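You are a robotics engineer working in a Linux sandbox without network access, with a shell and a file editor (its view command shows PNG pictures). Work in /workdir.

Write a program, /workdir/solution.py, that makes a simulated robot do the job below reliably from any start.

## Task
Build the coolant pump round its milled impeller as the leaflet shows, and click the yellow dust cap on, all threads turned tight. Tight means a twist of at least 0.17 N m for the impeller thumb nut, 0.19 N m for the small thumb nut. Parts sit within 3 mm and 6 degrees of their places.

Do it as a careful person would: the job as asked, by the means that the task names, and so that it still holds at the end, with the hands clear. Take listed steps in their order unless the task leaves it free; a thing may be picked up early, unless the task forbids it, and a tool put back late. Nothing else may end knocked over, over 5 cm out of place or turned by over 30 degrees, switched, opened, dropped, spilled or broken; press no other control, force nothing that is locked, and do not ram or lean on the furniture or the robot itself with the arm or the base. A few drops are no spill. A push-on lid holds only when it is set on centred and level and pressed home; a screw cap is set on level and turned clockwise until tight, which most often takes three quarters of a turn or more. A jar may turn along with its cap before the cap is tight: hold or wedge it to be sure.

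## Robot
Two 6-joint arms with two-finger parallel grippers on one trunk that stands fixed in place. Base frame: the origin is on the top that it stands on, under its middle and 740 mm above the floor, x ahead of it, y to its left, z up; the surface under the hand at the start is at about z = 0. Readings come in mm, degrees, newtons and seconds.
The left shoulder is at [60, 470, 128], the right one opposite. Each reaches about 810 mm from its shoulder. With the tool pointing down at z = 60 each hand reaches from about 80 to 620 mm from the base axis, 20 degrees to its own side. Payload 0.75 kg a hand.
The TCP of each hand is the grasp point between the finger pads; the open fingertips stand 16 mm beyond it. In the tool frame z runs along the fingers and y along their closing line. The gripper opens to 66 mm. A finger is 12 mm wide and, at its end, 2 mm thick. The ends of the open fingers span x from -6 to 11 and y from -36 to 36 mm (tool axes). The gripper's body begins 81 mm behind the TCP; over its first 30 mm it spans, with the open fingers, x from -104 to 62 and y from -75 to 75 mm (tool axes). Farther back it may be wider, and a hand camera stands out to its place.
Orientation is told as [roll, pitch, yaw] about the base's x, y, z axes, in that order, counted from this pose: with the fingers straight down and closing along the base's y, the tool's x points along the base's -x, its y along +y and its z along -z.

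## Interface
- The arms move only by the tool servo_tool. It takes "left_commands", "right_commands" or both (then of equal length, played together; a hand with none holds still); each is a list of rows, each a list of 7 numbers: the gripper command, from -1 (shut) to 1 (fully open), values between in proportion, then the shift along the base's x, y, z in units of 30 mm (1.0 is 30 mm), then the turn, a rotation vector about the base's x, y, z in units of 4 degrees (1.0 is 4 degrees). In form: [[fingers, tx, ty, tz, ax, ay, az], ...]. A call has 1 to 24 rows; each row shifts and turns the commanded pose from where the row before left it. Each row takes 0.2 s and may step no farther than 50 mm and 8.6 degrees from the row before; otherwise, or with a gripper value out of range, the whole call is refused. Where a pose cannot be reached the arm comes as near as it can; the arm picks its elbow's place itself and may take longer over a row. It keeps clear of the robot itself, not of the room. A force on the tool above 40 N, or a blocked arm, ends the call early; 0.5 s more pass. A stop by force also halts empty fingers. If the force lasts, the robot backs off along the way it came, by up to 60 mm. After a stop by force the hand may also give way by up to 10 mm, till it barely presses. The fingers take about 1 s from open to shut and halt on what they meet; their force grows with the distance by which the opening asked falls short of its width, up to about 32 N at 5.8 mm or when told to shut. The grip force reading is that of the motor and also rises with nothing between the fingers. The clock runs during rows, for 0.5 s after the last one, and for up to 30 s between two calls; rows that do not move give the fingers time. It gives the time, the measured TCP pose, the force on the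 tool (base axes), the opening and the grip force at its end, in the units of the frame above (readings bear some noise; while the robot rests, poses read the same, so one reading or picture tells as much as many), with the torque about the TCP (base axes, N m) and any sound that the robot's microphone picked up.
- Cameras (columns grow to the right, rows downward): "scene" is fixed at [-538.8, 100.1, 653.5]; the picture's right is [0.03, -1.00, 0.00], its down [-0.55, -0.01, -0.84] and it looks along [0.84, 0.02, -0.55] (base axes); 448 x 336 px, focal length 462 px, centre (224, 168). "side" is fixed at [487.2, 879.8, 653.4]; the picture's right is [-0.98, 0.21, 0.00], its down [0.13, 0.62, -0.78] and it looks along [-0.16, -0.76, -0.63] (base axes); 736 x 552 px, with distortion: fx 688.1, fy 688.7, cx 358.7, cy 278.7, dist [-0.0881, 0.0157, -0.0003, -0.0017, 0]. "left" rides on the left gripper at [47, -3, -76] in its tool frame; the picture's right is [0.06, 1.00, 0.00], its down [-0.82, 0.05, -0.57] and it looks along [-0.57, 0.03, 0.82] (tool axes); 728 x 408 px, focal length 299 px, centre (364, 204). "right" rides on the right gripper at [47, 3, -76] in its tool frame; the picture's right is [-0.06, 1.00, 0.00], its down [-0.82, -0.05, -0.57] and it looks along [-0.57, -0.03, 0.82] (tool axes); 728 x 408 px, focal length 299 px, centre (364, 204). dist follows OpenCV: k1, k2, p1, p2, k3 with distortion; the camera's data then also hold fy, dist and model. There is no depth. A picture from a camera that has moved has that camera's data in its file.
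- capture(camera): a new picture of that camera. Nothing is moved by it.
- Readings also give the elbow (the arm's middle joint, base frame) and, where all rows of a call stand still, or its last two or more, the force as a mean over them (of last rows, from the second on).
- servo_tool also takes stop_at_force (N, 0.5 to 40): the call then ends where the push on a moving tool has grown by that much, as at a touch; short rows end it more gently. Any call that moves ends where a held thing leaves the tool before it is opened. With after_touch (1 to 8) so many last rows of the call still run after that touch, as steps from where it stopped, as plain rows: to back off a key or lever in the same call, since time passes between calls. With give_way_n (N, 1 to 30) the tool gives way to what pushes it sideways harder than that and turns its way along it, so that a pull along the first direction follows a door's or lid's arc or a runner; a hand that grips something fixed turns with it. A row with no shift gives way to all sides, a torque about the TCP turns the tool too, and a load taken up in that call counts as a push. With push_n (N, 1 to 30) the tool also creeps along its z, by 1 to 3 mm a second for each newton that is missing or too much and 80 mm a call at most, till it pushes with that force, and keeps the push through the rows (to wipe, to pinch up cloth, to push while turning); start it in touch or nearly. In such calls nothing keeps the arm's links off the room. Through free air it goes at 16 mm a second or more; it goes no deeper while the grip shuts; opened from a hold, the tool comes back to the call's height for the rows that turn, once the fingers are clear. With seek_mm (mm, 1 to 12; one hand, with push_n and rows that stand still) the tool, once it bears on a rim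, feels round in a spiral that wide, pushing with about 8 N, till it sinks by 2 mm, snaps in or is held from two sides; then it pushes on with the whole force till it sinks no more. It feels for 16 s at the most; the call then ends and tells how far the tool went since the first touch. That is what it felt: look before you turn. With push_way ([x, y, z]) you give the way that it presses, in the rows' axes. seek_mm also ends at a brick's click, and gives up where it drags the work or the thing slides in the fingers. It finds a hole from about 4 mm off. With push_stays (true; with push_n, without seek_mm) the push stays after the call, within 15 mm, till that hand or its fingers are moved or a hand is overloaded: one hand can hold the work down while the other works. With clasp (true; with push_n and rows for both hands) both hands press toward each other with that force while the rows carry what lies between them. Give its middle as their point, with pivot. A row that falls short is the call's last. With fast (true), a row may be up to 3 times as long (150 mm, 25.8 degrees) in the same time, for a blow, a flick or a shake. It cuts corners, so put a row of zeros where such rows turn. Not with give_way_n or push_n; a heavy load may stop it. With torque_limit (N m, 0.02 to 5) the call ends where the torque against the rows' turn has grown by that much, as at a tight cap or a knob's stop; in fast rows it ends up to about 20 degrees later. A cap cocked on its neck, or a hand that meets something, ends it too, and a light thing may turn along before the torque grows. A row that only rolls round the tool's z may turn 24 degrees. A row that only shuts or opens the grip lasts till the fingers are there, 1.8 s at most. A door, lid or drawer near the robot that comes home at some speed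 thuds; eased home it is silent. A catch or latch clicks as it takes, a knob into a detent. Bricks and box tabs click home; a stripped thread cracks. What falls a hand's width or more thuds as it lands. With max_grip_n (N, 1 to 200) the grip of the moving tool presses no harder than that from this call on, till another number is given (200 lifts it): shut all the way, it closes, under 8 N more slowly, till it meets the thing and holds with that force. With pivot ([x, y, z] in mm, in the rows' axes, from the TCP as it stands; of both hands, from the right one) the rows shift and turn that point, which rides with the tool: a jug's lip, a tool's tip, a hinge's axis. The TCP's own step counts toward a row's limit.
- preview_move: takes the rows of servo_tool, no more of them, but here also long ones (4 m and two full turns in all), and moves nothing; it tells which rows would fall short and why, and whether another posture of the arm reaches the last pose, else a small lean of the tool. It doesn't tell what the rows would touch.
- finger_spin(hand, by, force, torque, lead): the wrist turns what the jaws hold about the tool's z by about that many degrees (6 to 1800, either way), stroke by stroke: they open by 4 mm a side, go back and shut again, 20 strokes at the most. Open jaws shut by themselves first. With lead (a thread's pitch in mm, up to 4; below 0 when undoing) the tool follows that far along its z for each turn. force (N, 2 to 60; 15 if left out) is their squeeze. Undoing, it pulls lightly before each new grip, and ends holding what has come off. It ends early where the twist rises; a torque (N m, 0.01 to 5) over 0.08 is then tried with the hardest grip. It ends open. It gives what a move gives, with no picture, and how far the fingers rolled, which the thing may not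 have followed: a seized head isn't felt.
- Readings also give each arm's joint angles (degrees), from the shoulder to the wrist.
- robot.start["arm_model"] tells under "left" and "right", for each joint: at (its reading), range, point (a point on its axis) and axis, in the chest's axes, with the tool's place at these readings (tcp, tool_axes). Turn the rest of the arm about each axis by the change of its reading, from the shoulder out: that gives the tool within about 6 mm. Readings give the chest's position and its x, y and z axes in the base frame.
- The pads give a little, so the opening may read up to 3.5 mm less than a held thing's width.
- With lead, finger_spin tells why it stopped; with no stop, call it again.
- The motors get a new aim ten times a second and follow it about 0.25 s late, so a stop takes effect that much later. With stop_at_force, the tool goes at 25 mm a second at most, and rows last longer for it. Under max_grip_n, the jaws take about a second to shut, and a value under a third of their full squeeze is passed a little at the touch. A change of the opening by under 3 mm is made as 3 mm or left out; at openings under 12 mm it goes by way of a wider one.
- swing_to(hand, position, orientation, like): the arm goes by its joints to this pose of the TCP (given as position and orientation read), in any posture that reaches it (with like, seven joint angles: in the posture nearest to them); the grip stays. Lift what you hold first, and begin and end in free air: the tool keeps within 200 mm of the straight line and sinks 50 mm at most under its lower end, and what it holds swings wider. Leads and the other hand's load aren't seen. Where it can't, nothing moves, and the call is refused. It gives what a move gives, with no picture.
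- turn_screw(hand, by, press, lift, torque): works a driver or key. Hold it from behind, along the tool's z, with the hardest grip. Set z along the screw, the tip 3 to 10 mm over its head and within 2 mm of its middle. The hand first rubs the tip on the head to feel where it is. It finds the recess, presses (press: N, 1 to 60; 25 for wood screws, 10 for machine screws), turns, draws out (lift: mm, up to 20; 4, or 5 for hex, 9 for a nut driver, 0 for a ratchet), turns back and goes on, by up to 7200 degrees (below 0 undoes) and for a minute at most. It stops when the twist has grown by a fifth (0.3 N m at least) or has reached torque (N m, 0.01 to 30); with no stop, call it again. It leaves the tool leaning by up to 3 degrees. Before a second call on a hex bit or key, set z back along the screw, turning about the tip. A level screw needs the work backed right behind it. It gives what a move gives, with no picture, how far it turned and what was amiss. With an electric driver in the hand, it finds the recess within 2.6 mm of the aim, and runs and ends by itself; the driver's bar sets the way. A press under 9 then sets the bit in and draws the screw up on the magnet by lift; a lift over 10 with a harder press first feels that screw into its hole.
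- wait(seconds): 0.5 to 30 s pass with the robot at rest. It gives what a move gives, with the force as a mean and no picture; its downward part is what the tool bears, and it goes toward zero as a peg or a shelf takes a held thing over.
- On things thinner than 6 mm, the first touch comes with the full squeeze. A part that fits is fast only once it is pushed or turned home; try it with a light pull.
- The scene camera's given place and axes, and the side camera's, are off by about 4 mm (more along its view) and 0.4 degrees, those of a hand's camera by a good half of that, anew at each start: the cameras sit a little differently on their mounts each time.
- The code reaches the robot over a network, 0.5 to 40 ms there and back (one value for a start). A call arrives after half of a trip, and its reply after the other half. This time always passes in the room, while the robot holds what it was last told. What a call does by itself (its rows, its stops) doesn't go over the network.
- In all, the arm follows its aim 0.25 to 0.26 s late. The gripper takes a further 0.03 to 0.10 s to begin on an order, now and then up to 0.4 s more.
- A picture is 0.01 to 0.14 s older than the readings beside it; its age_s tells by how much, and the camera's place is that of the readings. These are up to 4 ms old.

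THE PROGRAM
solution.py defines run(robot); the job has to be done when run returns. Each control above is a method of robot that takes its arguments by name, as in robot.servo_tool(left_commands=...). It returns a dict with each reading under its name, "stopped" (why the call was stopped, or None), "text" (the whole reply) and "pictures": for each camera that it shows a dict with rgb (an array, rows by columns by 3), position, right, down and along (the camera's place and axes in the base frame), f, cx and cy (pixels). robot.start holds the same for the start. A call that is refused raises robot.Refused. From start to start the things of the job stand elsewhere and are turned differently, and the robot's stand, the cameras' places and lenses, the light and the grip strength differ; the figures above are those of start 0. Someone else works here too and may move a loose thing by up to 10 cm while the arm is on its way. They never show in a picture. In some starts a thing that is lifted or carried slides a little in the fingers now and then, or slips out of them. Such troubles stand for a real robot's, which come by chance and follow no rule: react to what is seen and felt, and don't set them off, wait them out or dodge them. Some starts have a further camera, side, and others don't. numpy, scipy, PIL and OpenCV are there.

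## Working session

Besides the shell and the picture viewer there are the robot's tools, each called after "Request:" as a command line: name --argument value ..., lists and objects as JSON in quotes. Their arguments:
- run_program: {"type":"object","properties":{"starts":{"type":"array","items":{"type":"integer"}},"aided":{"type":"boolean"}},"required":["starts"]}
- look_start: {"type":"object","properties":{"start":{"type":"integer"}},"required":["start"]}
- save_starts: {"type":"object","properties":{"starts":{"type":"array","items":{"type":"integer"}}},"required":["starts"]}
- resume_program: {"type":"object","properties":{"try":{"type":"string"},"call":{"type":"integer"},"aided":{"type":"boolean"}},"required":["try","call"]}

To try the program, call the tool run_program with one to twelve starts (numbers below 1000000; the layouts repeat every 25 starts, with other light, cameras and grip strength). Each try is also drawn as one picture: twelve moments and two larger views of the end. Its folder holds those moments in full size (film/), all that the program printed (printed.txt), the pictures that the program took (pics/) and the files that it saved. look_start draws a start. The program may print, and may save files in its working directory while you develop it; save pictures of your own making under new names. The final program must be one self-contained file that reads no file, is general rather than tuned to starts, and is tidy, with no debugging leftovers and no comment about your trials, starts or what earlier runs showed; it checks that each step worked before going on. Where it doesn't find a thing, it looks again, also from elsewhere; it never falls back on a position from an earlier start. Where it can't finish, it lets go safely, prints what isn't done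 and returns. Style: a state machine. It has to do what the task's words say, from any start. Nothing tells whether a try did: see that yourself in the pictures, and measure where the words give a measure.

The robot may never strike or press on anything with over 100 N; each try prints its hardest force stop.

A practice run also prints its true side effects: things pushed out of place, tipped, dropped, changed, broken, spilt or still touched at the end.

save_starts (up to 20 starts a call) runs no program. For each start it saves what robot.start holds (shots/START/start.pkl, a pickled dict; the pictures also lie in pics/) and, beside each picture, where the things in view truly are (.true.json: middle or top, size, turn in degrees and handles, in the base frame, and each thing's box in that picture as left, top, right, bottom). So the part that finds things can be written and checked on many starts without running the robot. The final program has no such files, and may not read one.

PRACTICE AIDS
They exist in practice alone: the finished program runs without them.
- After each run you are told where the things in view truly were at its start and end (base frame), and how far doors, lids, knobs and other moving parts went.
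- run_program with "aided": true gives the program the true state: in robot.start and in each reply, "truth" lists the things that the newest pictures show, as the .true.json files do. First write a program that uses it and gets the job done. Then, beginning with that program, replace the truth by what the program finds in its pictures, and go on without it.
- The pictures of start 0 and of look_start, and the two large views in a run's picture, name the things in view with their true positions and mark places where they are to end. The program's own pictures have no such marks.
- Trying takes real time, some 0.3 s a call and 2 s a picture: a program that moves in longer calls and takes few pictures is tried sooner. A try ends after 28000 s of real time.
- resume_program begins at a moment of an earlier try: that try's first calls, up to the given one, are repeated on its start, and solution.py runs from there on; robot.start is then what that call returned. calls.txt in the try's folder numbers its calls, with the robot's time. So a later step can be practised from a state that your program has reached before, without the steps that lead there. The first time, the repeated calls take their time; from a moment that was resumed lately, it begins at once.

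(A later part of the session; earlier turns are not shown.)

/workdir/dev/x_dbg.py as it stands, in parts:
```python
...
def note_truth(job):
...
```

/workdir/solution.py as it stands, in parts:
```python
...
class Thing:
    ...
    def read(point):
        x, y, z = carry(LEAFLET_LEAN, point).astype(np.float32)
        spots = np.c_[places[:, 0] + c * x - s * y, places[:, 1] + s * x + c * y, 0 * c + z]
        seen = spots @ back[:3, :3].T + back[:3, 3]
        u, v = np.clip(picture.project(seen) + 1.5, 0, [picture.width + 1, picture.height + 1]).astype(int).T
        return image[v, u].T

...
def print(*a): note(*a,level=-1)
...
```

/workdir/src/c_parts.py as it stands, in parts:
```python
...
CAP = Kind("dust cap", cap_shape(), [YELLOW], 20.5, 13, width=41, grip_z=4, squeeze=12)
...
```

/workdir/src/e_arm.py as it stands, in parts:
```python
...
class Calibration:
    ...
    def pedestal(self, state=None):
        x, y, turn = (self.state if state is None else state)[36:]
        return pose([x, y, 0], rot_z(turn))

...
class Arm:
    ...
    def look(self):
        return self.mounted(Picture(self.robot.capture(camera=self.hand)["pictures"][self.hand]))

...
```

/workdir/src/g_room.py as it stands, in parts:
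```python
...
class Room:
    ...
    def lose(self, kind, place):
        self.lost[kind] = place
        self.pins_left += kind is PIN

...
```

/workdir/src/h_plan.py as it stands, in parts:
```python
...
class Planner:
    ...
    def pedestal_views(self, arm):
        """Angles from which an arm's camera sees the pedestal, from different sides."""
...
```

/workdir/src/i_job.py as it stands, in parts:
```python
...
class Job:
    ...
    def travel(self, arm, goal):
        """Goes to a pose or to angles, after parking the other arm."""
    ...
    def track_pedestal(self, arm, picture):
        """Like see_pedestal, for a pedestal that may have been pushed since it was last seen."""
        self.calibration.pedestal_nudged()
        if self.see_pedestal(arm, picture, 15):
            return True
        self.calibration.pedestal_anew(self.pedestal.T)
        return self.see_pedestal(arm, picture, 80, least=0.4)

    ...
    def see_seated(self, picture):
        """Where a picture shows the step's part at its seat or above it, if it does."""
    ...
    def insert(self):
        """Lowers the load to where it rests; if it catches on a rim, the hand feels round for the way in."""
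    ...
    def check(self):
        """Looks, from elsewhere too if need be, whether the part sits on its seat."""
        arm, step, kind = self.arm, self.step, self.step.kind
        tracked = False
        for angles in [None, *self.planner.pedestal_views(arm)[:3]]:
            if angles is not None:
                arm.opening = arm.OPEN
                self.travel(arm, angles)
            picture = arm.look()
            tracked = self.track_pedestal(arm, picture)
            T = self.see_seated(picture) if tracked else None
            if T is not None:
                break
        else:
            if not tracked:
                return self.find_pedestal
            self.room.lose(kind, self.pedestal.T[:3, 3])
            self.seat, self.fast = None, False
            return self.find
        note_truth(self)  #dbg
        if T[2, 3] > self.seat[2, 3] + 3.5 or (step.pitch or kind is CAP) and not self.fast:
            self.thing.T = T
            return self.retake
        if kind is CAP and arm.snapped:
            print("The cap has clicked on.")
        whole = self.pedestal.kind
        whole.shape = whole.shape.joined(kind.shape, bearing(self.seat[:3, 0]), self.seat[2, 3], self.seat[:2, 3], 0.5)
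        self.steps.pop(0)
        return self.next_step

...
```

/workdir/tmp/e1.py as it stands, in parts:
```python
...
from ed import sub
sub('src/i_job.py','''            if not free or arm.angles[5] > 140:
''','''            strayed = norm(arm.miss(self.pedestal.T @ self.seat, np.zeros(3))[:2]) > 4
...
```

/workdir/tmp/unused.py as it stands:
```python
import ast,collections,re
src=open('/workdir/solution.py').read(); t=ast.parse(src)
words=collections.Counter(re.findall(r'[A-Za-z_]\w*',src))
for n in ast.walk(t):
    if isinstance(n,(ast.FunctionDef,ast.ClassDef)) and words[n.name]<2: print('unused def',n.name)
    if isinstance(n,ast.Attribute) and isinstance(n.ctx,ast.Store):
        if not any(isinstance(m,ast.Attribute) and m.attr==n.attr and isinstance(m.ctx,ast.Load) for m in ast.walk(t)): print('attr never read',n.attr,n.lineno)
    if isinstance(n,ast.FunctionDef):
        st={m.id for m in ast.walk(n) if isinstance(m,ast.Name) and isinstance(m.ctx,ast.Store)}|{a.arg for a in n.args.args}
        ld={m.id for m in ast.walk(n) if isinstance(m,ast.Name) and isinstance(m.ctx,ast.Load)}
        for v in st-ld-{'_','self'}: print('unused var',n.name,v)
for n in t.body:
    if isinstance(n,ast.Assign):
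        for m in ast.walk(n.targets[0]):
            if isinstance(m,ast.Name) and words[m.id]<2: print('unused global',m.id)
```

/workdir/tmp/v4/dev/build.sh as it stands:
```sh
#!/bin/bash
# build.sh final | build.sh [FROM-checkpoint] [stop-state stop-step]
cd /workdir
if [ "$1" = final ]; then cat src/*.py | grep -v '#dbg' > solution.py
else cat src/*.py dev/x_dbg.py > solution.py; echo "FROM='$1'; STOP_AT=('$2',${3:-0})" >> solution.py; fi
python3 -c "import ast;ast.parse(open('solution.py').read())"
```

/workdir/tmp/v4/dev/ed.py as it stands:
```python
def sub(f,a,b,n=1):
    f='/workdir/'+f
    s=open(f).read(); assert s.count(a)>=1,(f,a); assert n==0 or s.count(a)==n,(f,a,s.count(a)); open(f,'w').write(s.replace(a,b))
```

```bash
cd /workdir && python3 - <<'EOF'
import sys; sys.path.insert(0,'dev')
from ed import sub
sub('src/i_job.py','''        """Looks, from elsewhere too if need be, whether the part sits on its seat."""
        arm, step, kind = self.arm, self.step, self.step.kind
        tracked = False
        for angles in [None, *self.planner.pedestal_views(arm)[:3]]:
            if angles is not None:
                arm.opening = arm.OPEN
                self.travel(arm, angles)
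            picture = arm.look()
            tracked = self.track_pedestal(arm, picture)
            T = self.see_seated(picture) if tracked else None
            if T is not None:
                break
        else:
            if not tracked:
                return self.find_pedestal
            self.room.lose(kind, self.pedestal.T[:3, 3])
            self.seat, self.fast = None, False
            return self.find
        note_truth(self)  #dbg
        if T[2, 3] > self.seat[2, 3] + 3.5 or (step.pitch or kind is CAP) and not self.fast:
            self.thing.T = T
            return self.retake
''','''        """Looks whether the part sits on its seat; where it doesn't seem to, looks again from elsewhere."""
        arm, step, kind = self.arm, self.step, self.step.kind
        tracked, seated, places = False, False, []
        for angles in [None, *self.planner.pedestal_views(arm)[:3]]:
            if angles is not None:
                arm.opening = arm.OPEN
                self.travel(arm, angles)
            picture = arm.look()
            tracked = self.track_pedestal(arm, picture)
            T = self.see_seated(picture) if tracked else None
            if T is not None:
                places.append(T)
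                seated = T[2, 3] < self.seat[2, 3] + 3.5
            if seated or len(places) == 2:
                break
        if not places:
            if not tracked:
                return self.find_pedestal
            self.room.lose(kind, self.pedestal.T[:3, 3])
            self.seat, self.fast = None, False
            return self.find
        note_truth(self)  #dbg
        if not seated or (step.pitch or kind is CAP) and not self.fast:
            self.thing.T = places[0] if not seated else places[-1]
            return self.retake
''')
sub('src/i_job.py','''            self.thing.T = places[0] if not seated else places[-1]
''','''            self.thing.T = places[-1 if seated else 0]
''')
EOF
cat src/f_sight.py src/g_room.py src/h_plan.py
```

```text
# --------------------------------------------------------------------- sight

LEAFLET, LEAFLET_LEAN = leaflet_shape(), pose(axes=rot([-30, 0, 0]))


class Thing:
    """A part at a pose, with how like it it looked and at how many pixels a mm."""

    def __init__(self, kind, T, likeness=1.0, scale=1.0, in_holder=False):
        self.kind, self.T, self.likeness, self.scale, self.in_holder = kind, T, likeness, scale, in_holder

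    @property
    def worth(self):
        return self.likeness * min(self.scale, 1.5) ** 0.5

    def overlaps(self, other):
        small, large = sorted((self.kind.radius, other.kind.radius))
        return norm(self.T[:2, 3] - other.T[:2, 3]) < 0.6 * large + 0.4 * small + 5 / min(self.scale, other.scale)


def hidden(points, eye, screens, margin=3):
    result = np.zeros(len(points), bool)
    for shape, T in screens:
        result |= shape.hides(carry(inverse(T), points), carry(inverse(T), eye), margin)
    return result


def find_leaflet(pictures):
    """Where the leaflet's board stands: there, its outline has paper inside and none outside."""
    x, y, turn = np.meshgrid(np.arange(250, 800, 12), np.arange(-450, 450, 12), np.arange(-170, -9, 4), indexing="ij")
    places = np.c_[x.ravel(), y.ravel(), turn.ravel()].astype(np.float32)
    for fine in (False, True):
        score = sum(leaflet_score(picture, places, 8 if fine else 16) for picture in pictures)
        best = places[score.argmax()]
        near = itertools.product(range(-15, 16, 3), range(-15, 16, 3), range(-4, 5))
        places = best + np.array(list(near), np.float32)
    return pose([*best[:2], 0], rot_z(best[2]))


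def leaflet_score(picture, places, margin):
    light = np.clip(picture.tone[..., 0] / np.percentile(picture.tone[..., 0], 95), 0, 1)
    paper = (picture.colours == WHITE) * light ** 2
    known = ((picture.colours != BLACK) & (picture.free > 0)).astype(np.float32)
    image = cv2.copyMakeBorder(np.dstack([paper * known, known]).astype(np.float32), 1, 1, 1, 1, cv2.BORDER_CONSTANT)
    points = LEAFLET.points[::1 if margin < 10 else 2]
    inward = np.cross(LEAFLET.tangents, [0, -1, 0])[::1 if margin < 10 else 2] * margin
    back, score = inverse(picture.camera).astype(np.float32), np.zeros(len(places), np.float32)
    c, s = np.cos(np.radians(places[:, 2])), np.sin(np.radians(places[:, 2]))

    def read(point):
        x, y, z = carry(LEAFLET_LEAN, point).astype(np.float32)
        spots = np.c_[places[:, 0] + c * x - s * y, places[:, 1] + s * x + c * y, 0 * c + z]
        seen = spots @ back[:3, :3].T + back[:3, 3]
        u, v = np.clip(picture.project(seen) + 1.5, 0, [picture.width + 1, picture.height + 1]).astype(int).T
        return image[v, u].T

    for point, step in zip(points, inward):
        (inside, inside_known), (outside, outside_known) = read(point + step), read(point - step)
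        score += (inside - outside) * inside_known * outside_known + 0.3 * (inside - 0.5 * inside_known)
    return score / len(points)


def patches(picture):
    """Middles, sizes and colours of the patches that stand out from the table."""
    for colours in ([WHITE, BLACK, YELLOW, GREEN, BLUE], [WHITE, GREEN], [WHITE], [BLACK], [YELLOW], [BLUE]):
        mask = np.isin(picture.colours, colours).astype(np.uint8) & picture.free
        for cleaning in (cv2.MORPH_CLOSE, cv2.MORPH_OPEN):
            mask = cv2.morphologyEx(mask, cleaning, np.ones((3, 3)))
        count, labels, stats, middles = cv2.connectedComponentsWithStats(mask)
        for i in range(1, count):
            left, top, width, height, area = stats[i]
            if area >= 25:
                window = np.s_[top:top + height, left:left + width]
                yield middles[i], area, np.bincount(picture.colours[window][labels[window] == i], minlength=6) / area


def silhouette(picture, kind, T):
    """The colours within a part's outline and just round it, and the share of the part that is in view."""
    eye = carry(inverse(T), picture.camera[:3, 3])
    shadow = -eye[:2] * kind.height / max(eye[2] - kind.height, 20)
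    side = np.linspace(-1, 1, 28) * (1.35 * kind.radius + 0.6 * norm(shadow) + 3)
    ground = np.array([(x + shadow[0] / 2, y + shadow[1] / 2, -0.01) for x in side for y in side])
    inside = kind.shape.hides(ground, eye, margin=0)
    fringe = ~kind.shape.hides(ground, eye, margin=2) & kind.shape.hides(ground, eye, margin=4 + kind.radius / 6)
    pixels = picture.project(carry(inverse(picture.camera) @ T, ground))
    within = picture.colours_at(pixels[inside])
    return within, picture.colours_at(pixels[fringe]), len(within) / max(inside.sum(), 1)


def likeness(picture, kind, fit):
    """How much a fitted part looks the part, from 0 to 1."""
    within, around, shown = silhouette(picture, kind, picture.camera @ fit.T)
    if shown < 0.55 or len(around) < 4:
        return 0.0
    if kind.mirrors:
        return fit.share * (around == TABLE).mean()
    coloured = np.isin(within, kind.colours).mean() ** 0.5 * (1 - np.isin(around, kind.colours).mean())
    favour = np.interp(tilt_of(kind.lie), (0, 120, 180), (1, 1.1, 1.3))     # upside down, the upright outline fits too
    return fit.share * coloured * shown ** 0.3 * favour


def sight(picture, kind, place, reach, turns=None):
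    """The best fit of a kind of part that stands on the table within reach mm of a pose."""
    T = inverse(picture.camera) @ place
    scale = picture.scale_at(place[:3, 3])
    fit = picture.search(kind.shape, T, (20, 20, *picture.doubt, 10 if kind.period else 0.1), 2 + reach * scale,
                         turns or range(0, kind.period or 1, 6), tries=6 if kind.period == 360 else 3)
    return Thing(kind, level(picture.camera @ fit.T), likeness(picture, kind, fit), scale)


def sightings(picture, kinds, screens, expected=()):
    """The parts of these kinds that a picture shows, the likeliest first."""
    eye, tried = picture.camera[:3, 3], []
    found = [sight(picture, thing.kind, shifted(thing.T, -UP * thing.T[2, 3]), 12) for thing in expected]
    for middle, area, shares in patches(picture):
        for kind in kinds:
            place = picture.on_plane(middle, kind.height / (1 if kind is PIN else 2))   # a pin shows only by its top
            scale = picture.scale_at(place)
            size = area / scale ** 2 / kind.radius ** 2
            if GREEN in kind.colours:
                fits = shares[GREEN] > 0.01 and shares[WHITE] > 0.2 and 0.1 < size < 4
            else:
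                least, most = 0.15 if kind.mirrors else 0.4, 7.5 - min(kind.radius, 45) / 9
                fits = shares[kind.colours].sum() > 0.4 and least < size < most
            steep = eye[2] > 0.55 * norm(place[:2] - eye[:2])
            if (fits and steep and scale * kind.radius > 3.5 and norm(place[:2]) < 800
                    and not any(other is kind and norm(place - spot) < 0.3 * kind.radius for other, spot in tried)
                    and not hidden([place], eye, screens)[0]):
                tried.append((kind, place))
                reach = kind.radius * (1 if GREEN in kind.colours or kind.mirrors else 0.5)
                found.append(sight(picture, kind, pose(place * [1, 1, 0]), reach))
    chosen = []
    for thing in sorted(found, key=lambda thing: -thing.likeness - thing.kind.radius / 300):
        bulky = [(other.kind.shape, other.T) for other in chosen if other.kind.radius > 2 * thing.kind.radius]
        if (thing.likeness > 0.33 and not any(thing.overlaps(other) for other in chosen)
                and not hidden([thing.T[:3, 3] + UP * thing.kind.height / 2], eye, bulky)[0]):
            chosen.append(thing)
    return chosen


def fit_in_hand(picture, load, held, mount, screens):
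    """The fit of a load that was last at pose held of the tool. Unless the picture speaks against it, it still is."""
    shape, back = load.kind.shape, inverse(mount)
    usual = np.array([1.0, 0.6, 3.5, 1.5, 4, 4 if load.kind.period else 0.5])

    def merit(fit):
        slip = step_between(pose(TIP), mount @ fit.T @ inverse(held) @ pose(TIP))
        return fit.worth - 0.02 * ((slip / usual)[:5] ** 2).sum()

    best = picture.fit(shape, back @ held, (0.5, 0.4, 0.5, 0.6, 1, 0.6), (2, 1.5, 1.5), screens, held[:3, :3])
    mark = max(merit(best) + 0.05, 0.25)
    for slip in np.random.default_rng(0).normal(size=(300, 6)) * usual:
        if best.share > 0.9 * load.likeness:
            break
        start = nudge(pose(TIP), slip) @ pose(-TIP) @ held
        fit = picture.fit(shape, back @ start, (2, 1, 2, 2, 5, 3), (7, 4, 2.5, 1.5, 1.5), screens, start[:3, :3])
        if merit(fit) > mark:
            best, mark = fit, merit(fit)
    return best


def pins_in(picture, holder, likely):
    """The pins that stand in a holder. Where the picture cannot tell, they are taken to be there if that is likely."""
    back, pins = inverse(picture.camera), []
    for x in POCKETS:
        T = holder.T @ pose([x, 0, POCKET_FLOOR])
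        fit = picture.fit(PIN.shape, back @ T, (0.6, 0.6, 0.2, 2, 2, 0.1), (2.5, 1.5, 1.5),
                          [(HOLDER.shape, back @ holder.T)])
        note(f"  pin share {fit.share:.2f} n {fit.count:.0f} scale {holder.scale:.2f}", level=2)  #dbg
        if fit.count < 10 or holder.scale < 1.1:
            pins += [Thing(PIN, T, 0.3, holder.scale, True)] * likely
        elif fit.share > 0.45:
            pins.append(Thing(PIN, picture.camera @ fit.T, fit.share, holder.scale, True))
    return pins


def stray_pin(picture, holder):
    """A list with the pin, if any, that has dropped on its holder: standing, lying, or leaning in a pocket's mouth."""
    picture, T, (lying, leaning) = copy.copy(picture), inverse(picture.camera) @ holder.T, PIN.fallen
    picture.free, picture._edge_maps, fits = picture.free.copy(), None, []
    mouths = [[polar(4.8, angle, 20) + (x, 0, 0) for angle in range(0, 360, 20)] for x in POCKETS]
    for outline in (rectangle(45, 18, 0), rectangle(45, 18, 20), *mouths):
        cv2.polylines(picture.free, [np.round(picture.project(carry(T, outline))).astype(np.int32)], True, 0, 3)
    for x, y in itertools.product(range(-40, 41, 8), range(-12, 13, 8)):
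        fits.append((PIN, picture.search(PIN.shape, T @ pose([x, y, 20]), (5, 5, 0.3, 0.3, 0.3, 0.1),
                                         6 * holder.scale)))
    for x in POCKETS:
        fits.append((lying, picture.search(lying.shape, T @ pose([x, 0, 20]), (20, 20, 0.3, 0.3, 0.3, 10),
                                           22 * holder.scale, range(0, 180, 8))))
        fits += [(leaning, picture.fit(leaning.shape, T @ pose(polar(8.5, turn, 14.5) + (x, 0, 0), rot_z(turn)),
                                       (0.5, 0.5, 1, 3, 3, 8), screens=[(HOLDER.shape, T)]))
                 for turn in range(0, 360, 15)]
    kind, fit = max(fits, key=lambda choice: choice[1].worth)
    note(f"  stray pin {tilt_of(kind.lie):.0f} share {fit.share:.2f} n {fit.count:.0f}", step_between(T, fit.T), level=1)  #dbg
    return [Thing(kind, picture.camera @ fit.T, fit.share, holder.scale, True)] * int(fit.worth > 0.3)


# ---------------------------------------------------------------------- room

def solid(cylinders=(), boxes=()):
    shape = Shape()
    shape.cylinders, shape.boxes = list(cylinders), list(boxes)
    return shape


class Room:
    """What stands where, and ways for the arms that keep clear of it."""

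    CELL = 15
    CELLS = np.array([[(x, y, 0.0) for y in range(-690, 751, 15)] for x in range(-330, 751, 15)])

    def __init__(self, arms):
        self.things, self.pins_left = [], len(POCKETS)
        self.lost = {}                                          # where kinds of part were dropped; they may lie any way
        self.mirages = []                                       # what seemed to be there from afar, but was not
        self.pedestal = Thing(Kind("pedestal", pedestal_shape(), [GREEN, WHITE, BLUE], 100, PLATE, 360), None)
        self.bare = np.zeros(self.CELLS.shape[:2], bool)        # where the table's top has been seen
        self.searched = np.zeros_like(self.bare)                # what has been seen well since a search began
        mast, feet = pose([0, 0, 70], rot([0, -18.4, 0])), [pose(arm.linkage.shoulder * [1, 1, 0]) for arm in arms]
        self.fixtures = [(solid([(0, 0, 45, 0, 0, 40), (0, 0, 32, 0, 40, 95)]), pose()),
                         (solid([(0, 0, 22, 0, 0, 600)]), mast)]
        self.fixtures += [(solid([(0, 0, 105, 0, 0, 20), (0, 0, 80, 0, 20, 150), (-135, 0, 50, 0, 0, 50)]), T)
                          for T in feet]
        self.berth = [(solid([(0, 0, 32, 0, 0, 600)]), mast)]   # about what the robot keeps free round itself
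        self.berth += [(solid([(0, 0, 116, 0, 0, 92)], [(-100, 0, 0, 95, 66, 0, 97)]), T) for T in feet]
        self.dice = np.random.default_rng(0)

    def add_leaflet(self, T):
        """Enters the leaflet's board, its foot, and the wall behind it."""
        self.fixtures += [(solid(boxes=[(0, 0, 0, 218, 8, 0, 312)]), T @ LEAFLET_LEAN),
                          (solid(boxes=[(0, 100, 0, 215, 100, 0, 3), (0, 830, 0, 1200, 600, 0, 1200)]), T)]

    def screens(self):
        return self.fixtures + [(self.pedestal.kind.shape, self.pedestal.T)] * (self.pedestal.T is not None)

    def hiding(self, picture):
        """What may hide a part that is being handled, in a camera's frame."""
        holders = [thing for thing in self.things if thing.kind is HOLDER]
        return [(thing.kind.shape, inverse(picture.camera) @ thing.T) for thing in [self.pedestal, *holders]]

    def forget(self, thing):
        self.things = [other for other in self.things if other is not thing]

    def dismiss(self, thing):
        """Forgets a thing that a close look has not borne out, and keeps it from being seen from afar again."""
        self.forget(thing)
        self.mirages += [thing] * int(thing.scale < 1)

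    def lose(self, kind, place):
        self.lost[kind] = place
        self.pins_left += kind is PIN

    def in_view(self, picture, points, least_scale):
        """Which points a picture shows, steeply and large enough."""
        eye, scale = picture.camera[:3, 3], picture.scale_at(points)
        seen = carry(inverse(picture.camera), points)
        shown = (seen[:, 2] > 60) & (scale > least_scale) & (eye[2] > 0.6 * norm(points[:, :2] - eye[:2], axis=1))
        shown[shown] = picture.shows(picture.project(seen[shown]), 8)
        shown[shown] = ~hidden(points[shown], eye, self.screens(), 10)
        return shown

    def observe(self, picture):
        """Takes in and returns the loose parts that a picture shows, and forgets those that it shows to be gone."""
        cells = self.CELLS.reshape(-1, 3)
        shown = self.in_view(picture, cells, 0.3)
        colours = picture.colours_at(picture.project(carry(inverse(picture.camera), cells[shown])))
        self.bare.reshape(-1)[np.flatnonzero(shown)[colours == TABLE]] = True
        self.searched.reshape(-1)[shown & (picture.scale_at(cells) > 0.7)] = True
        expected = [thing for thing in self.things if not thing.in_holder
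< truncated lines 270-367 >
...kind, self.entry, self.push, self.rest, self.pitch, self.tight = kind, entry, push, rest, pitch, tight
        self.seats = [pose(place, rot_z(turn)) for turn in turns]


STEPS = [Step(SEAL, (0, 0, 40), SHAFT_TOP - 40, push=13),
         Step(SPACER, (0, 0, 49), SHAFT_TOP - 49),
         *(Step(PIN, polar(HOLE_CIRCLE, angle, 26), 14) for angle in HOLES),
         Step(IMPELLER, (0, 0, 58), SHAFT_TOP - 58, range(30, 390, 60)),
         Step(IMPELLER_NUT, (0, 0, 89), SHAFT_TOP - 89, push=6, rest=7, pitch=1.25, tight=0.17),
         Step(CASING, (0, 0, 40), STUD_TOP - 40, [0]),
         Step(COVER, (0, 0, 80), STUD_TOP - 80, [0, 120, 240]),
         *(Step(NUT, polar(STUD_CIRCLE, angle, 88), STUD_TOP - 88, push=6, rest=6, pitch=1, tight=0.19)
           for angle in STUDS),
         Step(CAP, (0, 0, 108), 10, push=18)]

NEVER = 1e3     # the cost of what cannot be done
DEAD_END = 300  # the cost of leaving a part where no hand can take it on to its seat


def cost_of(choice):
    return choice[0]


def crowding(free):
    """The cost of putting a part down with so little room round it."""
    return np.interp(free, (10, 15, 30, 55), (NEVER, 30, 8, 0))


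def tip_for(kind):
    """The point of the tool that is set on a part's axis or wall; nuts turn about the tool's own axis."""
    return TIP * [0, 1, 1] if kind in (NUT, IMPELLER_NUT) else TIP


def opening_for(kind):
    return min(kind.width + 21, Arm.OPEN)


def let_go_at(kind):
    """How wide the fingers open on the pedestal; inside the casing there is little room."""
    return kind.width + (5 if kind is CASING else 8)


def lift_off(T):
    """From a grasp, the tool goes straight up till the part is free, and then back along its axis."""
    return shifted(T, 24 * UP), shifted(T, 24 * UP) @ pose(-30 * UP)


def grasps(kind):
    """Tool poses in the part's frame, and how far each leans from the part's axis."""
    if kind is not kind.upright:
        return fallen_grasps(kind)
    if kind is CASING:
        spots = [(polar(34, angle), angle + turn) for angle in range(0, 360, 60) for turn in (90, -90)]
    else:
        spots = [(np.zeros(3), turn) for turn in range(0, 360, 60 if kind is IMPELLER else 15)]
    leans, corner = ((0, -8, 8, -16), 0) if kind is CASING else ((0, -8, 8, -16, 16, -24, 24, -30), 1 / 13)
    poses = [pose(spot + UP * (kind.grip_z + abs(lean) * corner), rot_z(turn) @ DOWN @ rot([0, lean, 0]))
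             @ pose(-tip_for(kind)) for lean in leans for spot, turn in spots]
    return np.array(poses), np.repeat(np.abs(leans), len(spots))


def fallen_grasps(kind):
    """Like grasps, for a fallen part: across its round wall, at best leaning toward its top with the camera up."""
    poses, leans, middle = [], [], carry(kind.lie, UP * kind.grip_z)
    for lean, flip in [*itertools.product((-20, 0, 10, 20), (0, 180)), (30, 0), (40, 0)]:
        T = pose(middle, DOWN @ rot([0, lean, 0]) @ rot_z(flip)) @ pose(4 * UP - TIP)
        T = shifted(T, UP * max(0.7 - carry(T, TIP + [(-5, 0, 0), (5, 0, 0)])[:, 2].min(), 0))
        for turn in range(0, 360, kind.period or 15):
            poses.append(pose(axes=rot_z(turn)) @ T)
            leans.append(abs(tilt_of(kind.lie) - lean) + flip / 6)
    return np.array(poses), np.array(leans)


def ways_down(kind, held):
    """Poses in which a load may be put on the table, with their costs: upright, about to stand up, or on its side."""
    hinge = held[1, :3] * [1, 1, 0] / norm(held[1, :2])
    tilts = [(tilt, abs(tilt)) for tilt in range(-kind.totter, kind.totter + 1, 10)]
    tilts += [(tilt + 180, cost) for tilt, cost in tilts] if kind.reversible else []
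    for tilt, cost in tilts + [(90, 100), (-90, 100)] * bool(kind.fallen):
        axes = rot(hinge * tilt)
        if -70 < np.degrees(np.arctan2(*(held[:3, :3] @ axes[2])[::2] * (1, -1))) < 50:
            yield pose(-UP * (kind.rim @ axes[2]).min(), axes), cost


def distinct(poses):
    """The numbers of the poses that differ, and for each pose which of them it is."""
    rounded = np.round(poses.reshape(-1, 16) + 1e-4, 2)
    _, first, back = np.unique(rounded, axis=0, return_index=True, return_inverse=True)
    return first, back.ravel()


class Planner:
    """Chooses arms, grasps and places by their cost: for little room, a stretched elbow and a twisted wrist."""

    def __init__(self, arms, room):
        self.arms, self.room, self.banned = arms, room, []

    def costs(self, arm, poses, lifts, width, elbow, but=(), twist=0):
        """The cost of each tool pose, reached from the given offsets, with an elbow bent that far at least."""
        first, back = distinct(poses)
        ways = np.repeat(poses[first][:, None], lifts.shape[-2], 1)
        ways[..., :3, 3] += lifts[first] if lifts.ndim == 3 else lifts
        angles = arm.angles_for(ways)
        bend = angles[..., 2].min(1)
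        possible = arm.allows(angles).all(1) & (bend > elbow)
        cost = np.full(len(ways), NEVER)
        if possible.any():
            room = self.room.clearance(arm, angles[possible].reshape(-1, 6), width, but, load=False)
            room = room.reshape(-1, ways.shape[1]).min(1)
            at = angles[possible, 0]
            cost[possible] = (np.interp(room, (-3, -2.9, 0, 4, 15), (NEVER, 20, 8, 3, 0))
                              + np.maximum(60 - bend[possible], 0) ** 2 / 25 + np.abs(at[:, 3]) / 10
                              + np.abs(at[:, 5] - twist) / 50 + np.maximum(np.abs(at[:, 5]) - 140, 0) / 3)
        for other, T in self.banned:
            if other is arm:
                cost[norm((ways[:, 0] - T)[:, :3] * [40, 40, 40, 1], axis=(1, 2)) < 12] = NEVER
        return cost[back]

    def edges_in_view(self, arm, kind, grips, poses):
        """How much of the pedestal the camera sees past a part, for each grip of it and each pose of the tool."""
        picture, pedestal = arm.mounted(copy.copy(arm.view), kind.width), self.room.pedestal
        return np.array([picture.visible_edges(pedestal.kind.shape, inverse(T @ arm.mount) @ pedestal.T,
                                               [(kind.shape, inverse(grip @ arm.mount))])[4].sum()
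                         for grip, T in zip(grips, poses)])

    def seat_costs(self, arm, step, grips, elbow=44):
        """For each pose of the tool in the part's frame, the cost of setting the part on each of its seats."""
        poses = (self.room.pedestal.T @ np.array(step.seats) @ grips[:, None]).reshape(-1, 4, 4)
        lifts = np.outer((0, 12, step.entry + 30), UP)
        cost = self.costs(arm, poses, lifts, let_go_at(step.kind), elbow, twist=-60 * (step.pitch > 0))
        able = np.flatnonzero(cost < NEVER)
        if len(able):
            first, back = distinct(poses[able])
            edges = self.edges_in_view(arm, step.kind, grips[able[first] // len(step.seats)],
                                       pose(UP * (step.entry + 5)) @ poses[able[first]])
            cost[able] += np.interp(edges, (10, 20, 35), (25, 6, 0))[back]
        return cost.reshape(len(grips), -1)

    def overview(self, arm, T):
        """A pose near T from which an arm sees much of the pedestal past its load."""
        sight_line = (T @ arm.mount)[:3, 2] * [1, 1, 0]
        sight_line /= norm(sight_line)
        poses = [shifted(T, UP * up - sight_line * back) for back in (0, 30, 60, 90) for up in (0, 30)]
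        poses = [T] + [arm.pose_at(angles) for angles in self.in_the_clear(arm, poses[1:], 10)]
        edges = self.edges_in_view(arm, arm.load.kind, [inverse(arm.held)] * len(poses), poses)
        note("  overview", edges, level=1)  #dbg
        return poses[np.minimum(edges, 40).argmax()]

    def fetch_costs(self, arm, kind, poses, elbow, but=()):
        """For each pose of the tool, the cost of taking a kind of thing there."""
        lifts = -poses[:, None, :3, 2] * np.array([0, 15, kind.deep + 40])[:, None]
        return self.costs(arm, poses, lifts, opening_for(kind), elbow, but)

    def onward_costs(self, arm, step, kind):
        """For each grasp of a kind of thing, the cost of bringing it to its seat without a change of grip."""
        grips, leans = grasps(kind)
        steepest = 0 if step.pitch else 30
        return self.seat_costs(arm, step, inverse(kind.lie) @ grips).min(1) + NEVER * (leans > steepest)

    def plan(self, thing, step, present=None):
        """The arm and the grasp for a thing, and whether they bring it to its seat or only to a better place."""
        kind, choices, best = thing.kind, [], (NEVER / 2, None)
        grips, leans = grasps(kind)
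        but = [other for other in self.room.things if other is thing or thing.in_holder and other.kind is HOLDER]
        for arm in self.arms:
            poses = thing.T @ grips
            fetch = self.fetch_costs(arm, kind, poses, 38, but) + (leans / 8) ** 2
            if arm is present:
                fetch += np.minimum(norm(poses[:, :3, :3] - arm.pose[:3, :3], axis=(1, 2)) * 8, 2.5) - 4
            for cost, direct in ((fetch + self.onward_costs(arm, step, kind), True),
                                 (fetch + (60 if kind is PIN else 30), False)):
                choices.append((cost.min(), arm, grips[cost.argmin()], direct))
        for cost, arm, grip, direct in sorted(choices, key=cost_of):
            if cost < best[0] and not direct:
                cost += np.clip(self.resting_place(arm, step, inverse(grip) @ kind.lie)[0] - 25, 0, DEAD_END)
            best = min(best, (cost, (arm, grip, direct)), key=cost_of)
        return best[1]

    def resting_cells(self, kind, arms):
        """Places on the table with room for a part, apart from each other, and best within reach of these arms."""
        room, chosen = self.room, []
        cells = room.CELLS[room.bare]
        ring = [polar(0.75 * kind.radius, angle, 5) for angle in range(0, 360, 45)]
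        cost = crowding(room.free_round(cells[:, None] + ring)) + norm(cells - room.pedestal.T[:3, 3], axis=1) / 100
        for arm in arms:
            distance = norm(cells[:, :2] - arm.linkage.shoulder[:2], axis=1)
            cost += np.interp(distance, (150, 230, 500, 580, 720, 1000), (50, 0, 0, 12, 50, 80))
        while len(chosen) < 16 and cost.min(initial=NEVER) < NEVER / 2:
            chosen.append(cells[cost.argmin()])
            cost[norm(cells - chosen[-1], axis=1) < 15 + 2 * len(chosen)] = NEVER
        return chosen

    def resting_place(self, arm, step, held):
        """The cost and the pose of a free place for a load, at best one from where a hand can take it to its seat."""
        kind, best, lifts = step.kind, (NEVER / 2, None), np.outer((0, 20, 60), UP)
        grips, leans = grasps(kind)
        onward, builder = min(((self.onward_costs(other, step, kind) + (leans / 8) ** 2, other) for other in self.arms),
                              key=lambda choice: choice[0].min())
        onward -= onward.min()
        grips, onward = grips[onward < 100], onward[onward < 100]
        for cell in self.resting_cells(kind, (arm, builder)):
            upright = np.array([pose(cell, rot_z(turn)) for turn in range(0, 360, 15)])
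            later = crowding(self.room.free_round(np.array([carry(T, kind.shape.points[::3]) for T in upright])))
            later += norm(cell - self.room.pedestal.T[:3, 3]) / 100
            if later.min() < best[0]:
                fetch = self.fetch_costs(builder, kind, (upright[:, None] @ grips).reshape(-1, 4, 4), 42)
                later += np.minimum((fetch.reshape(len(upright), -1) + onward).min(1), DEAD_END)
            for way, cost in ways_down(kind, held):
                if later.min() + cost < best[0]:
                    total = later + cost + self.costs(arm, upright @ way @ inverse(held), lifts, kind.width + 16, 38)
                    best = min(best, (total.min(), upright[total.argmin()] @ way), key=cost_of)
        return best

    def in_the_clear(self, arm, poses, least=40):
        """The angles of those poses that an arm can take with room to spare."""
        angles = arm.angles_for(np.array(poses))
        angles = angles[arm.allows(angles) & (angles[:, 2] > 38)]
        return angles[self.room.clearance(arm, angles, arm.OPEN) > least] if len(angles) else angles

    def hover(self, arm, thing, T):
        """Angles from which the camera sees all of a thing that is to be gripped at pose T."""
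        kind = thing.kind
        wide, back = (45 if kind.upright is PIN else kind.radius), kind.deep + 45
        poses = [T @ pose([side * wide, 0, -back - far * wide])
                 for side, far in ((0.5, 0.8), (0, 0.8), (0.5, 0), (0, 0))]
        return [*self.in_the_clear(arm, poses, 15), arm.angles_for(poses[-1])][0]

    def round_shoulder(self, arm, radius, angle, height, twist=0):
        """An upright tool pose; the angle counts from straight ahead toward the other arm."""
        angle *= -np.sign(arm.linkage.shoulder[1])
        return pose(arm.linkage.shoulder * [1, 1, 0] + polar(radius, angle, height), rot_z(angle + twist) @ DOWN)

    def parking(self, arm):
        poses = [self.round_shoulder(arm, radius, angle, 250) for radius in (210, 170) for angle in (45, 65, 85, 105)]
        return [*self.in_the_clear(arm, poses), arm.angles_for(poses[-1])][0]

    def pedestal_views(self, arm):
        """Angles from which an arm's camera sees the pedestal, from different sides."""
        middle = self.room.pedestal.T[:3, 3]
        way = bearing(middle - arm.linkage.shoulder)
        middle = middle - polar(max(norm((middle - arm.linkage.shoulder)[:2]) - 510, 0), way)
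        views = (0, 185), (70, 185), (-70, 185), (-35, 230), (35, 230), (0, 260)
        return self.in_the_clear(arm, [pose(middle - polar(60, way + turn) + UP * height, rot_z(way + turn) @ DOWN)
                                       for turn, height in views], 25)

    def lookout(self, hints):
        """The arm and the angles from which most is seen of what has not been searched, above all near the hints."""
        cells = self.room.CELLS[::2, ::2][~self.room.searched[::2, ::2]]
        cells = cells[self.room.gap(cells[:, None] + UP, np.zeros(1)) > 5]
        interest = sum(weight * np.exp(-(norm(cells[:, :2] - place[:2], axis=1) / spread) ** 2)
                       for place, spread, weight in hints)
        best = (0.5, None, None)
        for arm in self.arms:
            picture = copy.copy(arm.view)
            poses = [self.round_shoulder(arm, radius, angle, 230, twist) for radius in (220, 340, 460)
                     for angle in range(-25, 140, 20) for twist in range(-150, 151, 60)]
            for angles in self.in_the_clear(arm, poses):
                picture.camera = arm.pose_at(angles) @ arm.mount
                effort = 1 + np.abs(angles - arm.angles).max() / 400
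                gain = interest[self.room.in_view(picture, cells, 0.75)].sum() / effort
                best = max(best, (gain, arm, angles), key=lambda choice: choice[0])
        return best[1:]
```

```bash
cd /workdir && dev/build.sh final && awk 'length>120' solution.py; python3 tmp/unused.py; grep -n "note\|truth\|NOSIDE\|pickle\|open(" solution.py; wc -l solution.py; python3 -m pyflakes solution.py 2>/dev/null; python3 - <<'EOF'
import re
s=open('/workdir/solution.py').read()
print('triple blank', len(re.findall(r'\n\n\n\n',s)), 'trailing ws', len(re.findall(r'[ \t]+\n',s)))
import ast
t=ast.parse(s)
# top-level defs preceded by two blank lines
L=s.split('\n')
for n in t.body:
    if isinstance(n,(ast.FunctionDef,ast.ClassDef)):
        i=n.lineno-2
        if not (L[i]=='' and (L[i-1]=='' or L[i-1].startswith('# --'))): print('blank',n.name,n.lineno)
EOF
md5sum solution.py; tar czf bak/v11.tgz src dev solution.py; cat src/b_shape.py; sed -n 72,160p src/g_room.py; sed -n 1,14p src/h_plan.py
```

```text
2200 solution.py
triple blank 0 trailing ws 0
884421a32d6ca524c1f4bdd4648a7707  solution.py
# -------------------------------------------------------------------- shapes

class Shape:
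    """The edges that a part shows, and the solids that hide them. z is up, z = 0 its foot."""

    def __init__(self):
        self.points = np.zeros((0, 3))
        self.tangents = np.zeros((0, 3))
        self.weights = np.zeros(0)
        self.walls = np.zeros((0, 6))       # x, y, z, radius, side, weight of a round wall's outline
        self.cylinders = []                 # x, y, outer radius, bore radius, foot, top
        self.boxes = []                     # x, y, turn, half length, half width, foot, top

    def _edge(self, points, tangents, weight):
        self.points = np.vstack([self.points, points])
        self.tangents = np.vstack([self.tangents, tangents])
        self.weights = np.r_[self.weights, np.full(len(points), weight)]

    def line(self, a, b, count, weight=1.0):
        a, b = np.array(a, float), np.array(b, float)
        along = (np.arange(count)[:, None] + 0.5) / count
        self._edge(a + (b - a) * along, np.tile((b - a) / norm(b - a), (count, 1)), weight)

    def outline(self, corners, count, weight=1.0):
        for a, b in zip(corners, corners[1:] + corners[:1]):
            self.line(a, b, count, weight)

    def circle(self, centre, radius, z, count, weight=1.0, arc=(0, 360)):
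        a = np.radians(arc[0] + (arc[1] - arc[0]) * (np.arange(count) + 0.5) / count)
        ring = np.c_[np.cos(a), np.sin(a), 0 * a]
        self._edge([centre[0], centre[1], z] + radius * ring, np.cross(UP, ring), weight)

    def wall(self, centre, radius, foot, top, count, weight=1.0, bore=0.0):
        heights = foot + (top - foot) * (np.arange(count) + 0.5) / max(count, 1)
        rows = [[centre[0], centre[1], z, radius, side, weight] for z in heights for side in (-1, 1)]
        self.walls = np.vstack([self.walls, *rows])
        self.cylinders.append((centre[0], centre[1], radius, bore, foot, top))

    def box(self, centre, turn, half_length, half_width, foot, top):
        self.boxes.append((centre[0], centre[1], turn, half_length, half_width, foot, top))

    def joined(self, other, turn=0.0, lift=0.0, at=(0, 0), weight=1.0):
        """This shape with another one standing on it."""
        T = pose([at[0], at[1], lift], rot_z(turn))
        both = Shape()
        both.points = np.vstack([self.points, carry(T, other.points)])
        both.tangents = np.vstack([self.tangents, other.tangents @ T[:3, :3].T])
        both.weights = np.r_[self.weights, other.weights * weight]
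        walls = np.c_[carry(T, other.walls[:, :3]), other.walls[:, 3:] * [1, 1, weight]]
        both.walls = np.vstack([self.walls, walls])
        both.cylinders = self.cylinders + [(*carry(T, [x, y, 0])[:2], r, bore, z0 + lift, z1 + lift)
                                           for x, y, r, bore, z0, z1 in other.cylinders]
        both.boxes = self.boxes + [(*carry(T, [x, y, 0])[:2], a + turn, hx, hy, z0 + lift, z1 + lift)
                                   for x, y, a, hx, hy, z0, z1 in other.boxes]
        return both

    def edges(self, eye):
        """Points, tangents and weights of all edges, with the outlines as seen from eye."""
        centre, radius, side = self.walls[:, :3], self.walls[:, 3], self.walls[:, 4]
        offset = eye[:2] - centre[:, :2]
        distance = np.maximum(norm(offset, axis=1), 1e-6)
        a = np.arctan2(offset[:, 1], offset[:, 0]) + side * np.arccos(np.minimum(radius / distance, 1))
        rim = centre + radius[:, None] * np.c_[np.cos(a), np.sin(a), 0 * a]
        return (np.vstack([self.points, rim]), np.vstack([self.tangents, np.tile(UP, (len(rim), 1))]),
                np.r_[self.weights, self.walls[:, 5] * (distance > 1.5 * radius)])

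    def hides(self, points, eye, margin=-0.25):
        """Which points lie behind a solid, grown by margin, as seen from eye."""
        ray = eye - points
        ray[np.abs(ray) < 1e-9] = 1e-9
        hidden = np.zeros(len(points), bool)

        def span(start, slope, low, high):
            a, b = (low - margin - start) / slope, (high + margin - start) / slope
            return np.maximum(np.minimum(a, b), 0), np.minimum(np.maximum(a, b), 1)

        flat = ray[:, :2]
        for x, y, radius, bore, foot, top in self.cylinders:
            t0, t1 = span(points[:, 2], ray[:, 2], foot, top)
            start = points[:, :2] - (x, y)
            nearest = np.clip(-(start * flat).sum(1) / (flat * flat).sum(1), t0, t1)
            r0, r1, least = (norm(start + flat * t[:, None], axis=1) for t in (t0, t1, nearest))
            hidden |= (t1 > t0) & (least < radius + margin) & (np.maximum(r0, r1) > bore - margin)
        for x, y, turn, half_length, half_width, foot, top in self.boxes:
            axes = rot_z(turn)
            start, slope = (points - (x, y, 0)) @ axes, ray @ axes + 1e-12
            spans = [span(start[:, i], slope[:, i], low, high) for i, (low, high) in
                     enumerate([(-half_length, half_length), (-half_width, half_width), (foot, top)])]
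            hidden |= np.min([s[1] for s in spans], 0) > np.max([s[0] for s in spans], 0)
        return hidden

    def gap(self, points):
        """How far each point lies from the nearest solid."""
        x, y, z = np.moveaxis(points, -1, 0)
        least = np.full(x.shape, 1e4)

        def outside(*beyond):
            return np.sqrt(sum(np.maximum(d, 0) ** 2 for d in beyond)) + np.minimum(np.max(beyond, 0), 0)

        for cx, cy, radius, bore, foot, top in self.cylinders:
            r = np.hypot(x - cx, y - cy)
            across = np.maximum(r - radius, bore - r) if bore else r - radius
            least = np.minimum(least, outside(across, np.maximum(foot - z, z - top)))
        for cx, cy, turn, half_length, half_width, foot, top in self.boxes:
            c, s, _ = polar(1, turn)
            u, v = c * (x - cx) + s * (y - cy), c * (y - cy) - s * (x - cx)
            least = np.minimum(least, outside(abs(u) - half_length, abs(v) - half_width, np.maximum(foot - z, z - top)))
        return least


class Tipped:
    """A shape that lies at a pose."""

    def __init__(self, shape, T):
        self.shape, self.T, self.back = shape, T, inverse(T)

    def edges(self, eye):
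        points, tangents, weights = self.shape.edges(carry(self.back, eye))
        return carry(self.T, points), tangents @ self.back[:3, :3], weights

    def hides(self, points, eye, margin=-0.25):
        return self.shape.hides(carry(self.back, points), carry(self.back, eye), margin)

    def gap(self, points):
        return self.shape.gap(carry(self.back, points))


        expected = [thing for thing in self.things if not thing.in_holder
                    and self.in_view(picture, thing.T[None, :3, 3], min(0.8 * thing.scale, 1.0))[0]]
        for thing in expected:
            within = silhouette(picture, thing.kind, thing.T)[0]
            if not thing.kind.mirrors and len(within) and (within == TABLE).mean() > 0.9:
                self.forget(thing)
        kinds = [*LOOSE, *(way for kind in self.lost for way in ([PIN, PIN.fallen[0]] if kind is PIN else kind.fallen))]
        seen = [new for new in sightings(picture, kinds, self.screens(), expected)
                if not any(new.kind is old.kind and new.overlaps(old) and new.scale < 1.3 * old.scale
                           for old in self.mirages)]
        for new in list(seen):
            rivals = [thing for thing in self.things if not thing.in_holder and thing.overlaps(new)]
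            better = new.scale > 1.2 and new.likeness > 0.5 or all(new.worth > 0.8 * thing.worth for thing in rivals)
            if better:
                self.things = [thing for thing in self.things if thing not in rivals] + [new]
            pins_known = any(thing.in_holder for thing in self.things)
            if new.kind is HOLDER and new.likeness > 0.45 and (better or not pins_known):
                pins = pins_in(picture, new, self.pins_left > 0)
                if PIN in self.lost and new.scale > 1.1 and all(pin.likeness < 0.45 for pin in pins):
                    pins = stray_pin(picture, new) or pins
                self.things = [thing for thing in self.things if not thing.in_holder] + pins
                self.pins_left *= bool(pins)
                seen += pins
        note_sightings(picture, seen)  #dbg
        return [thing for thing in seen if thing in self.things]

    def gap(self, middles, radii, but=()):
        """For each set of balls, how near it comes to anything."""
        least = np.full(len(middles), 100.0)
        low, high = middles.min((0, 1)) - 200, middles.max((0, 1)) + 200
        near = [(thing.kind.shape, thing.T) for thing in self.things
                if thing not in but and (thing.T[:3, 3] > low).all() and (thing.T[:3, 3] < high).all()]
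        for shape, T in self.screens() + near:
            least = np.minimum(least, (shape.gap(carry(inverse(T), middles)) - radii).min(1))
        for shape, T in self.berth:
            gap = (shape.gap(carry(inverse(T), middles)) - radii).min(1)
            least = np.minimum(least, np.maximum(gap, gap / 5))
        return least

    def free_round(self, points):
        """For each set of points, how far it keeps from anything, and from where no table has been seen."""
        inland = cv2.distanceTransform(self.bare.astype(np.uint8), cv2.DIST_L2, 5) * self.CELL
        index = np.round((points - self.CELLS[0, 0])[..., :2] / self.CELL).astype(int)
        i, j = np.moveaxis(np.clip(index, 0, np.array(inland.shape) - 1), -1, 0)
        return np.minimum(2 * inland[i, j].min(1), self.gap(points, np.zeros(1)))

    def clearance(self, arm, angles, width, but=(), load=True):
        middles, radii = arm.balls(angles, width, load)
        return np.minimum(self.gap(middles, radii, but), (middles[..., 2] - radii)[:, radii > 15].min(1) + 5)

    def routes(self, arm, goal):
        """Ways to the angles goal, the short, high and clear ones first. At a tight end, they begin with a sidestep."""
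        def raised(angles, height, radius):
            T = arm.linkage.forward(angles)
            T[2, 3] = max(T[2, 3], height)
            wrist = T[:3, 3] - arm.linkage.hand * T[:3, 2] - arm.linkage.shoulder
            now = norm(wrist[:2])
            wanted = min(max(now, 190), radius, np.sqrt(max(575 ** 2 - wrist[2] ** 2, 1e4)))
            return arm.linkage.solve(shifted(T, np.r_[wrist[:2] * (wanted / now - 1), 0]))

        def sidestep(angles, gap):
            if gap > 45 and self.dice.random() < 0.7:
                return angles
            T, (x, y, z, turn) = arm.linkage.forward(angles), self.dice.uniform([-70, -70, 0, -60], [70, 70, 60, 60])
            aside = arm.linkage.solve(pose(T[:3, 3] + (x, y, z), rot_z(turn) @ T[:3, :3]))
            return aside if arm.allows(aside) and abs(aside[5] - angles[5]) < 120 else angles

        def gaps(path):
            middles, radii = arm.balls(path, arm.width if arm.load else max(arm.width, arm.opening))
            return np.minimum(self.gap(middles, radii), (middles[..., 2] - radii).min(1) - 40)

        def way(first, last, height, radius):
            between = [raised(first, height, 600), raised(first, height, radius),
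                       raised(last, height, radius), raised(last, height, 600)]
            path = arm.sweep([first, *between * bool(height or radius < 600), last, goal])
            steps, free = np.arange(len(path)), gaps(path)
            wanted = np.minimum(45, np.minimum(ends[0] + 8 * steps, ends[1] + 8 * steps[::-1]))
            return len(path) + 4 * max((wanted - free).max(), 0), free.min(), path

        ends, shapes = gaps([arm.angles, goal]), list(itertools.product((0, 140, 200, 260, 330), (600, 400, 300, 200)))
        ways = sorted((way(arm.angles, goal, *shape) for shape in shapes), key=lambda w: w[0])
        note(f"  route gap {ways[0][1]:.0f} ends", ends, level=0 if ways[0][1] < min(*ends, 25) - 3 else 3)  #dbg
        yield from (path for _, least, path in ways[:3] if least > min(*ends, 25) - 3)
        ways += [way(sidestep(arm.angles, ends[0]), sidestep(goal, ends[1]), *shape) for shape in shapes * 12]
        note("  detours", [(round(w[0]), round(w[1])) for w in sorted(ways, key=lambda w: w[0])[:4]])  #dbg
        yield from (path for _, _, path in sorted(ways, key=lambda w: w[0])[:10])


# ------------------------------------------------------------------ planning

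class Step:
    """A part and its seat on the pedestal.

    entry is how far above the seat it first meets what guides it, and rest where it comes to lie by a push
    of that many newtons. A nut is turned down from there, till it is tight at that many N m.
    """

    def __init__(self, kind, place, entry, turns=range(0, 360, 15), push=7, rest=0, pitch=0, tight=0):
        self.kind, self.entry, self.push, self.rest, self.pitch, self.tight = kind, entry, push, rest, pitch, tight
        self.seats = [pose(place, rot_z(turn)) for turn in turns]
```

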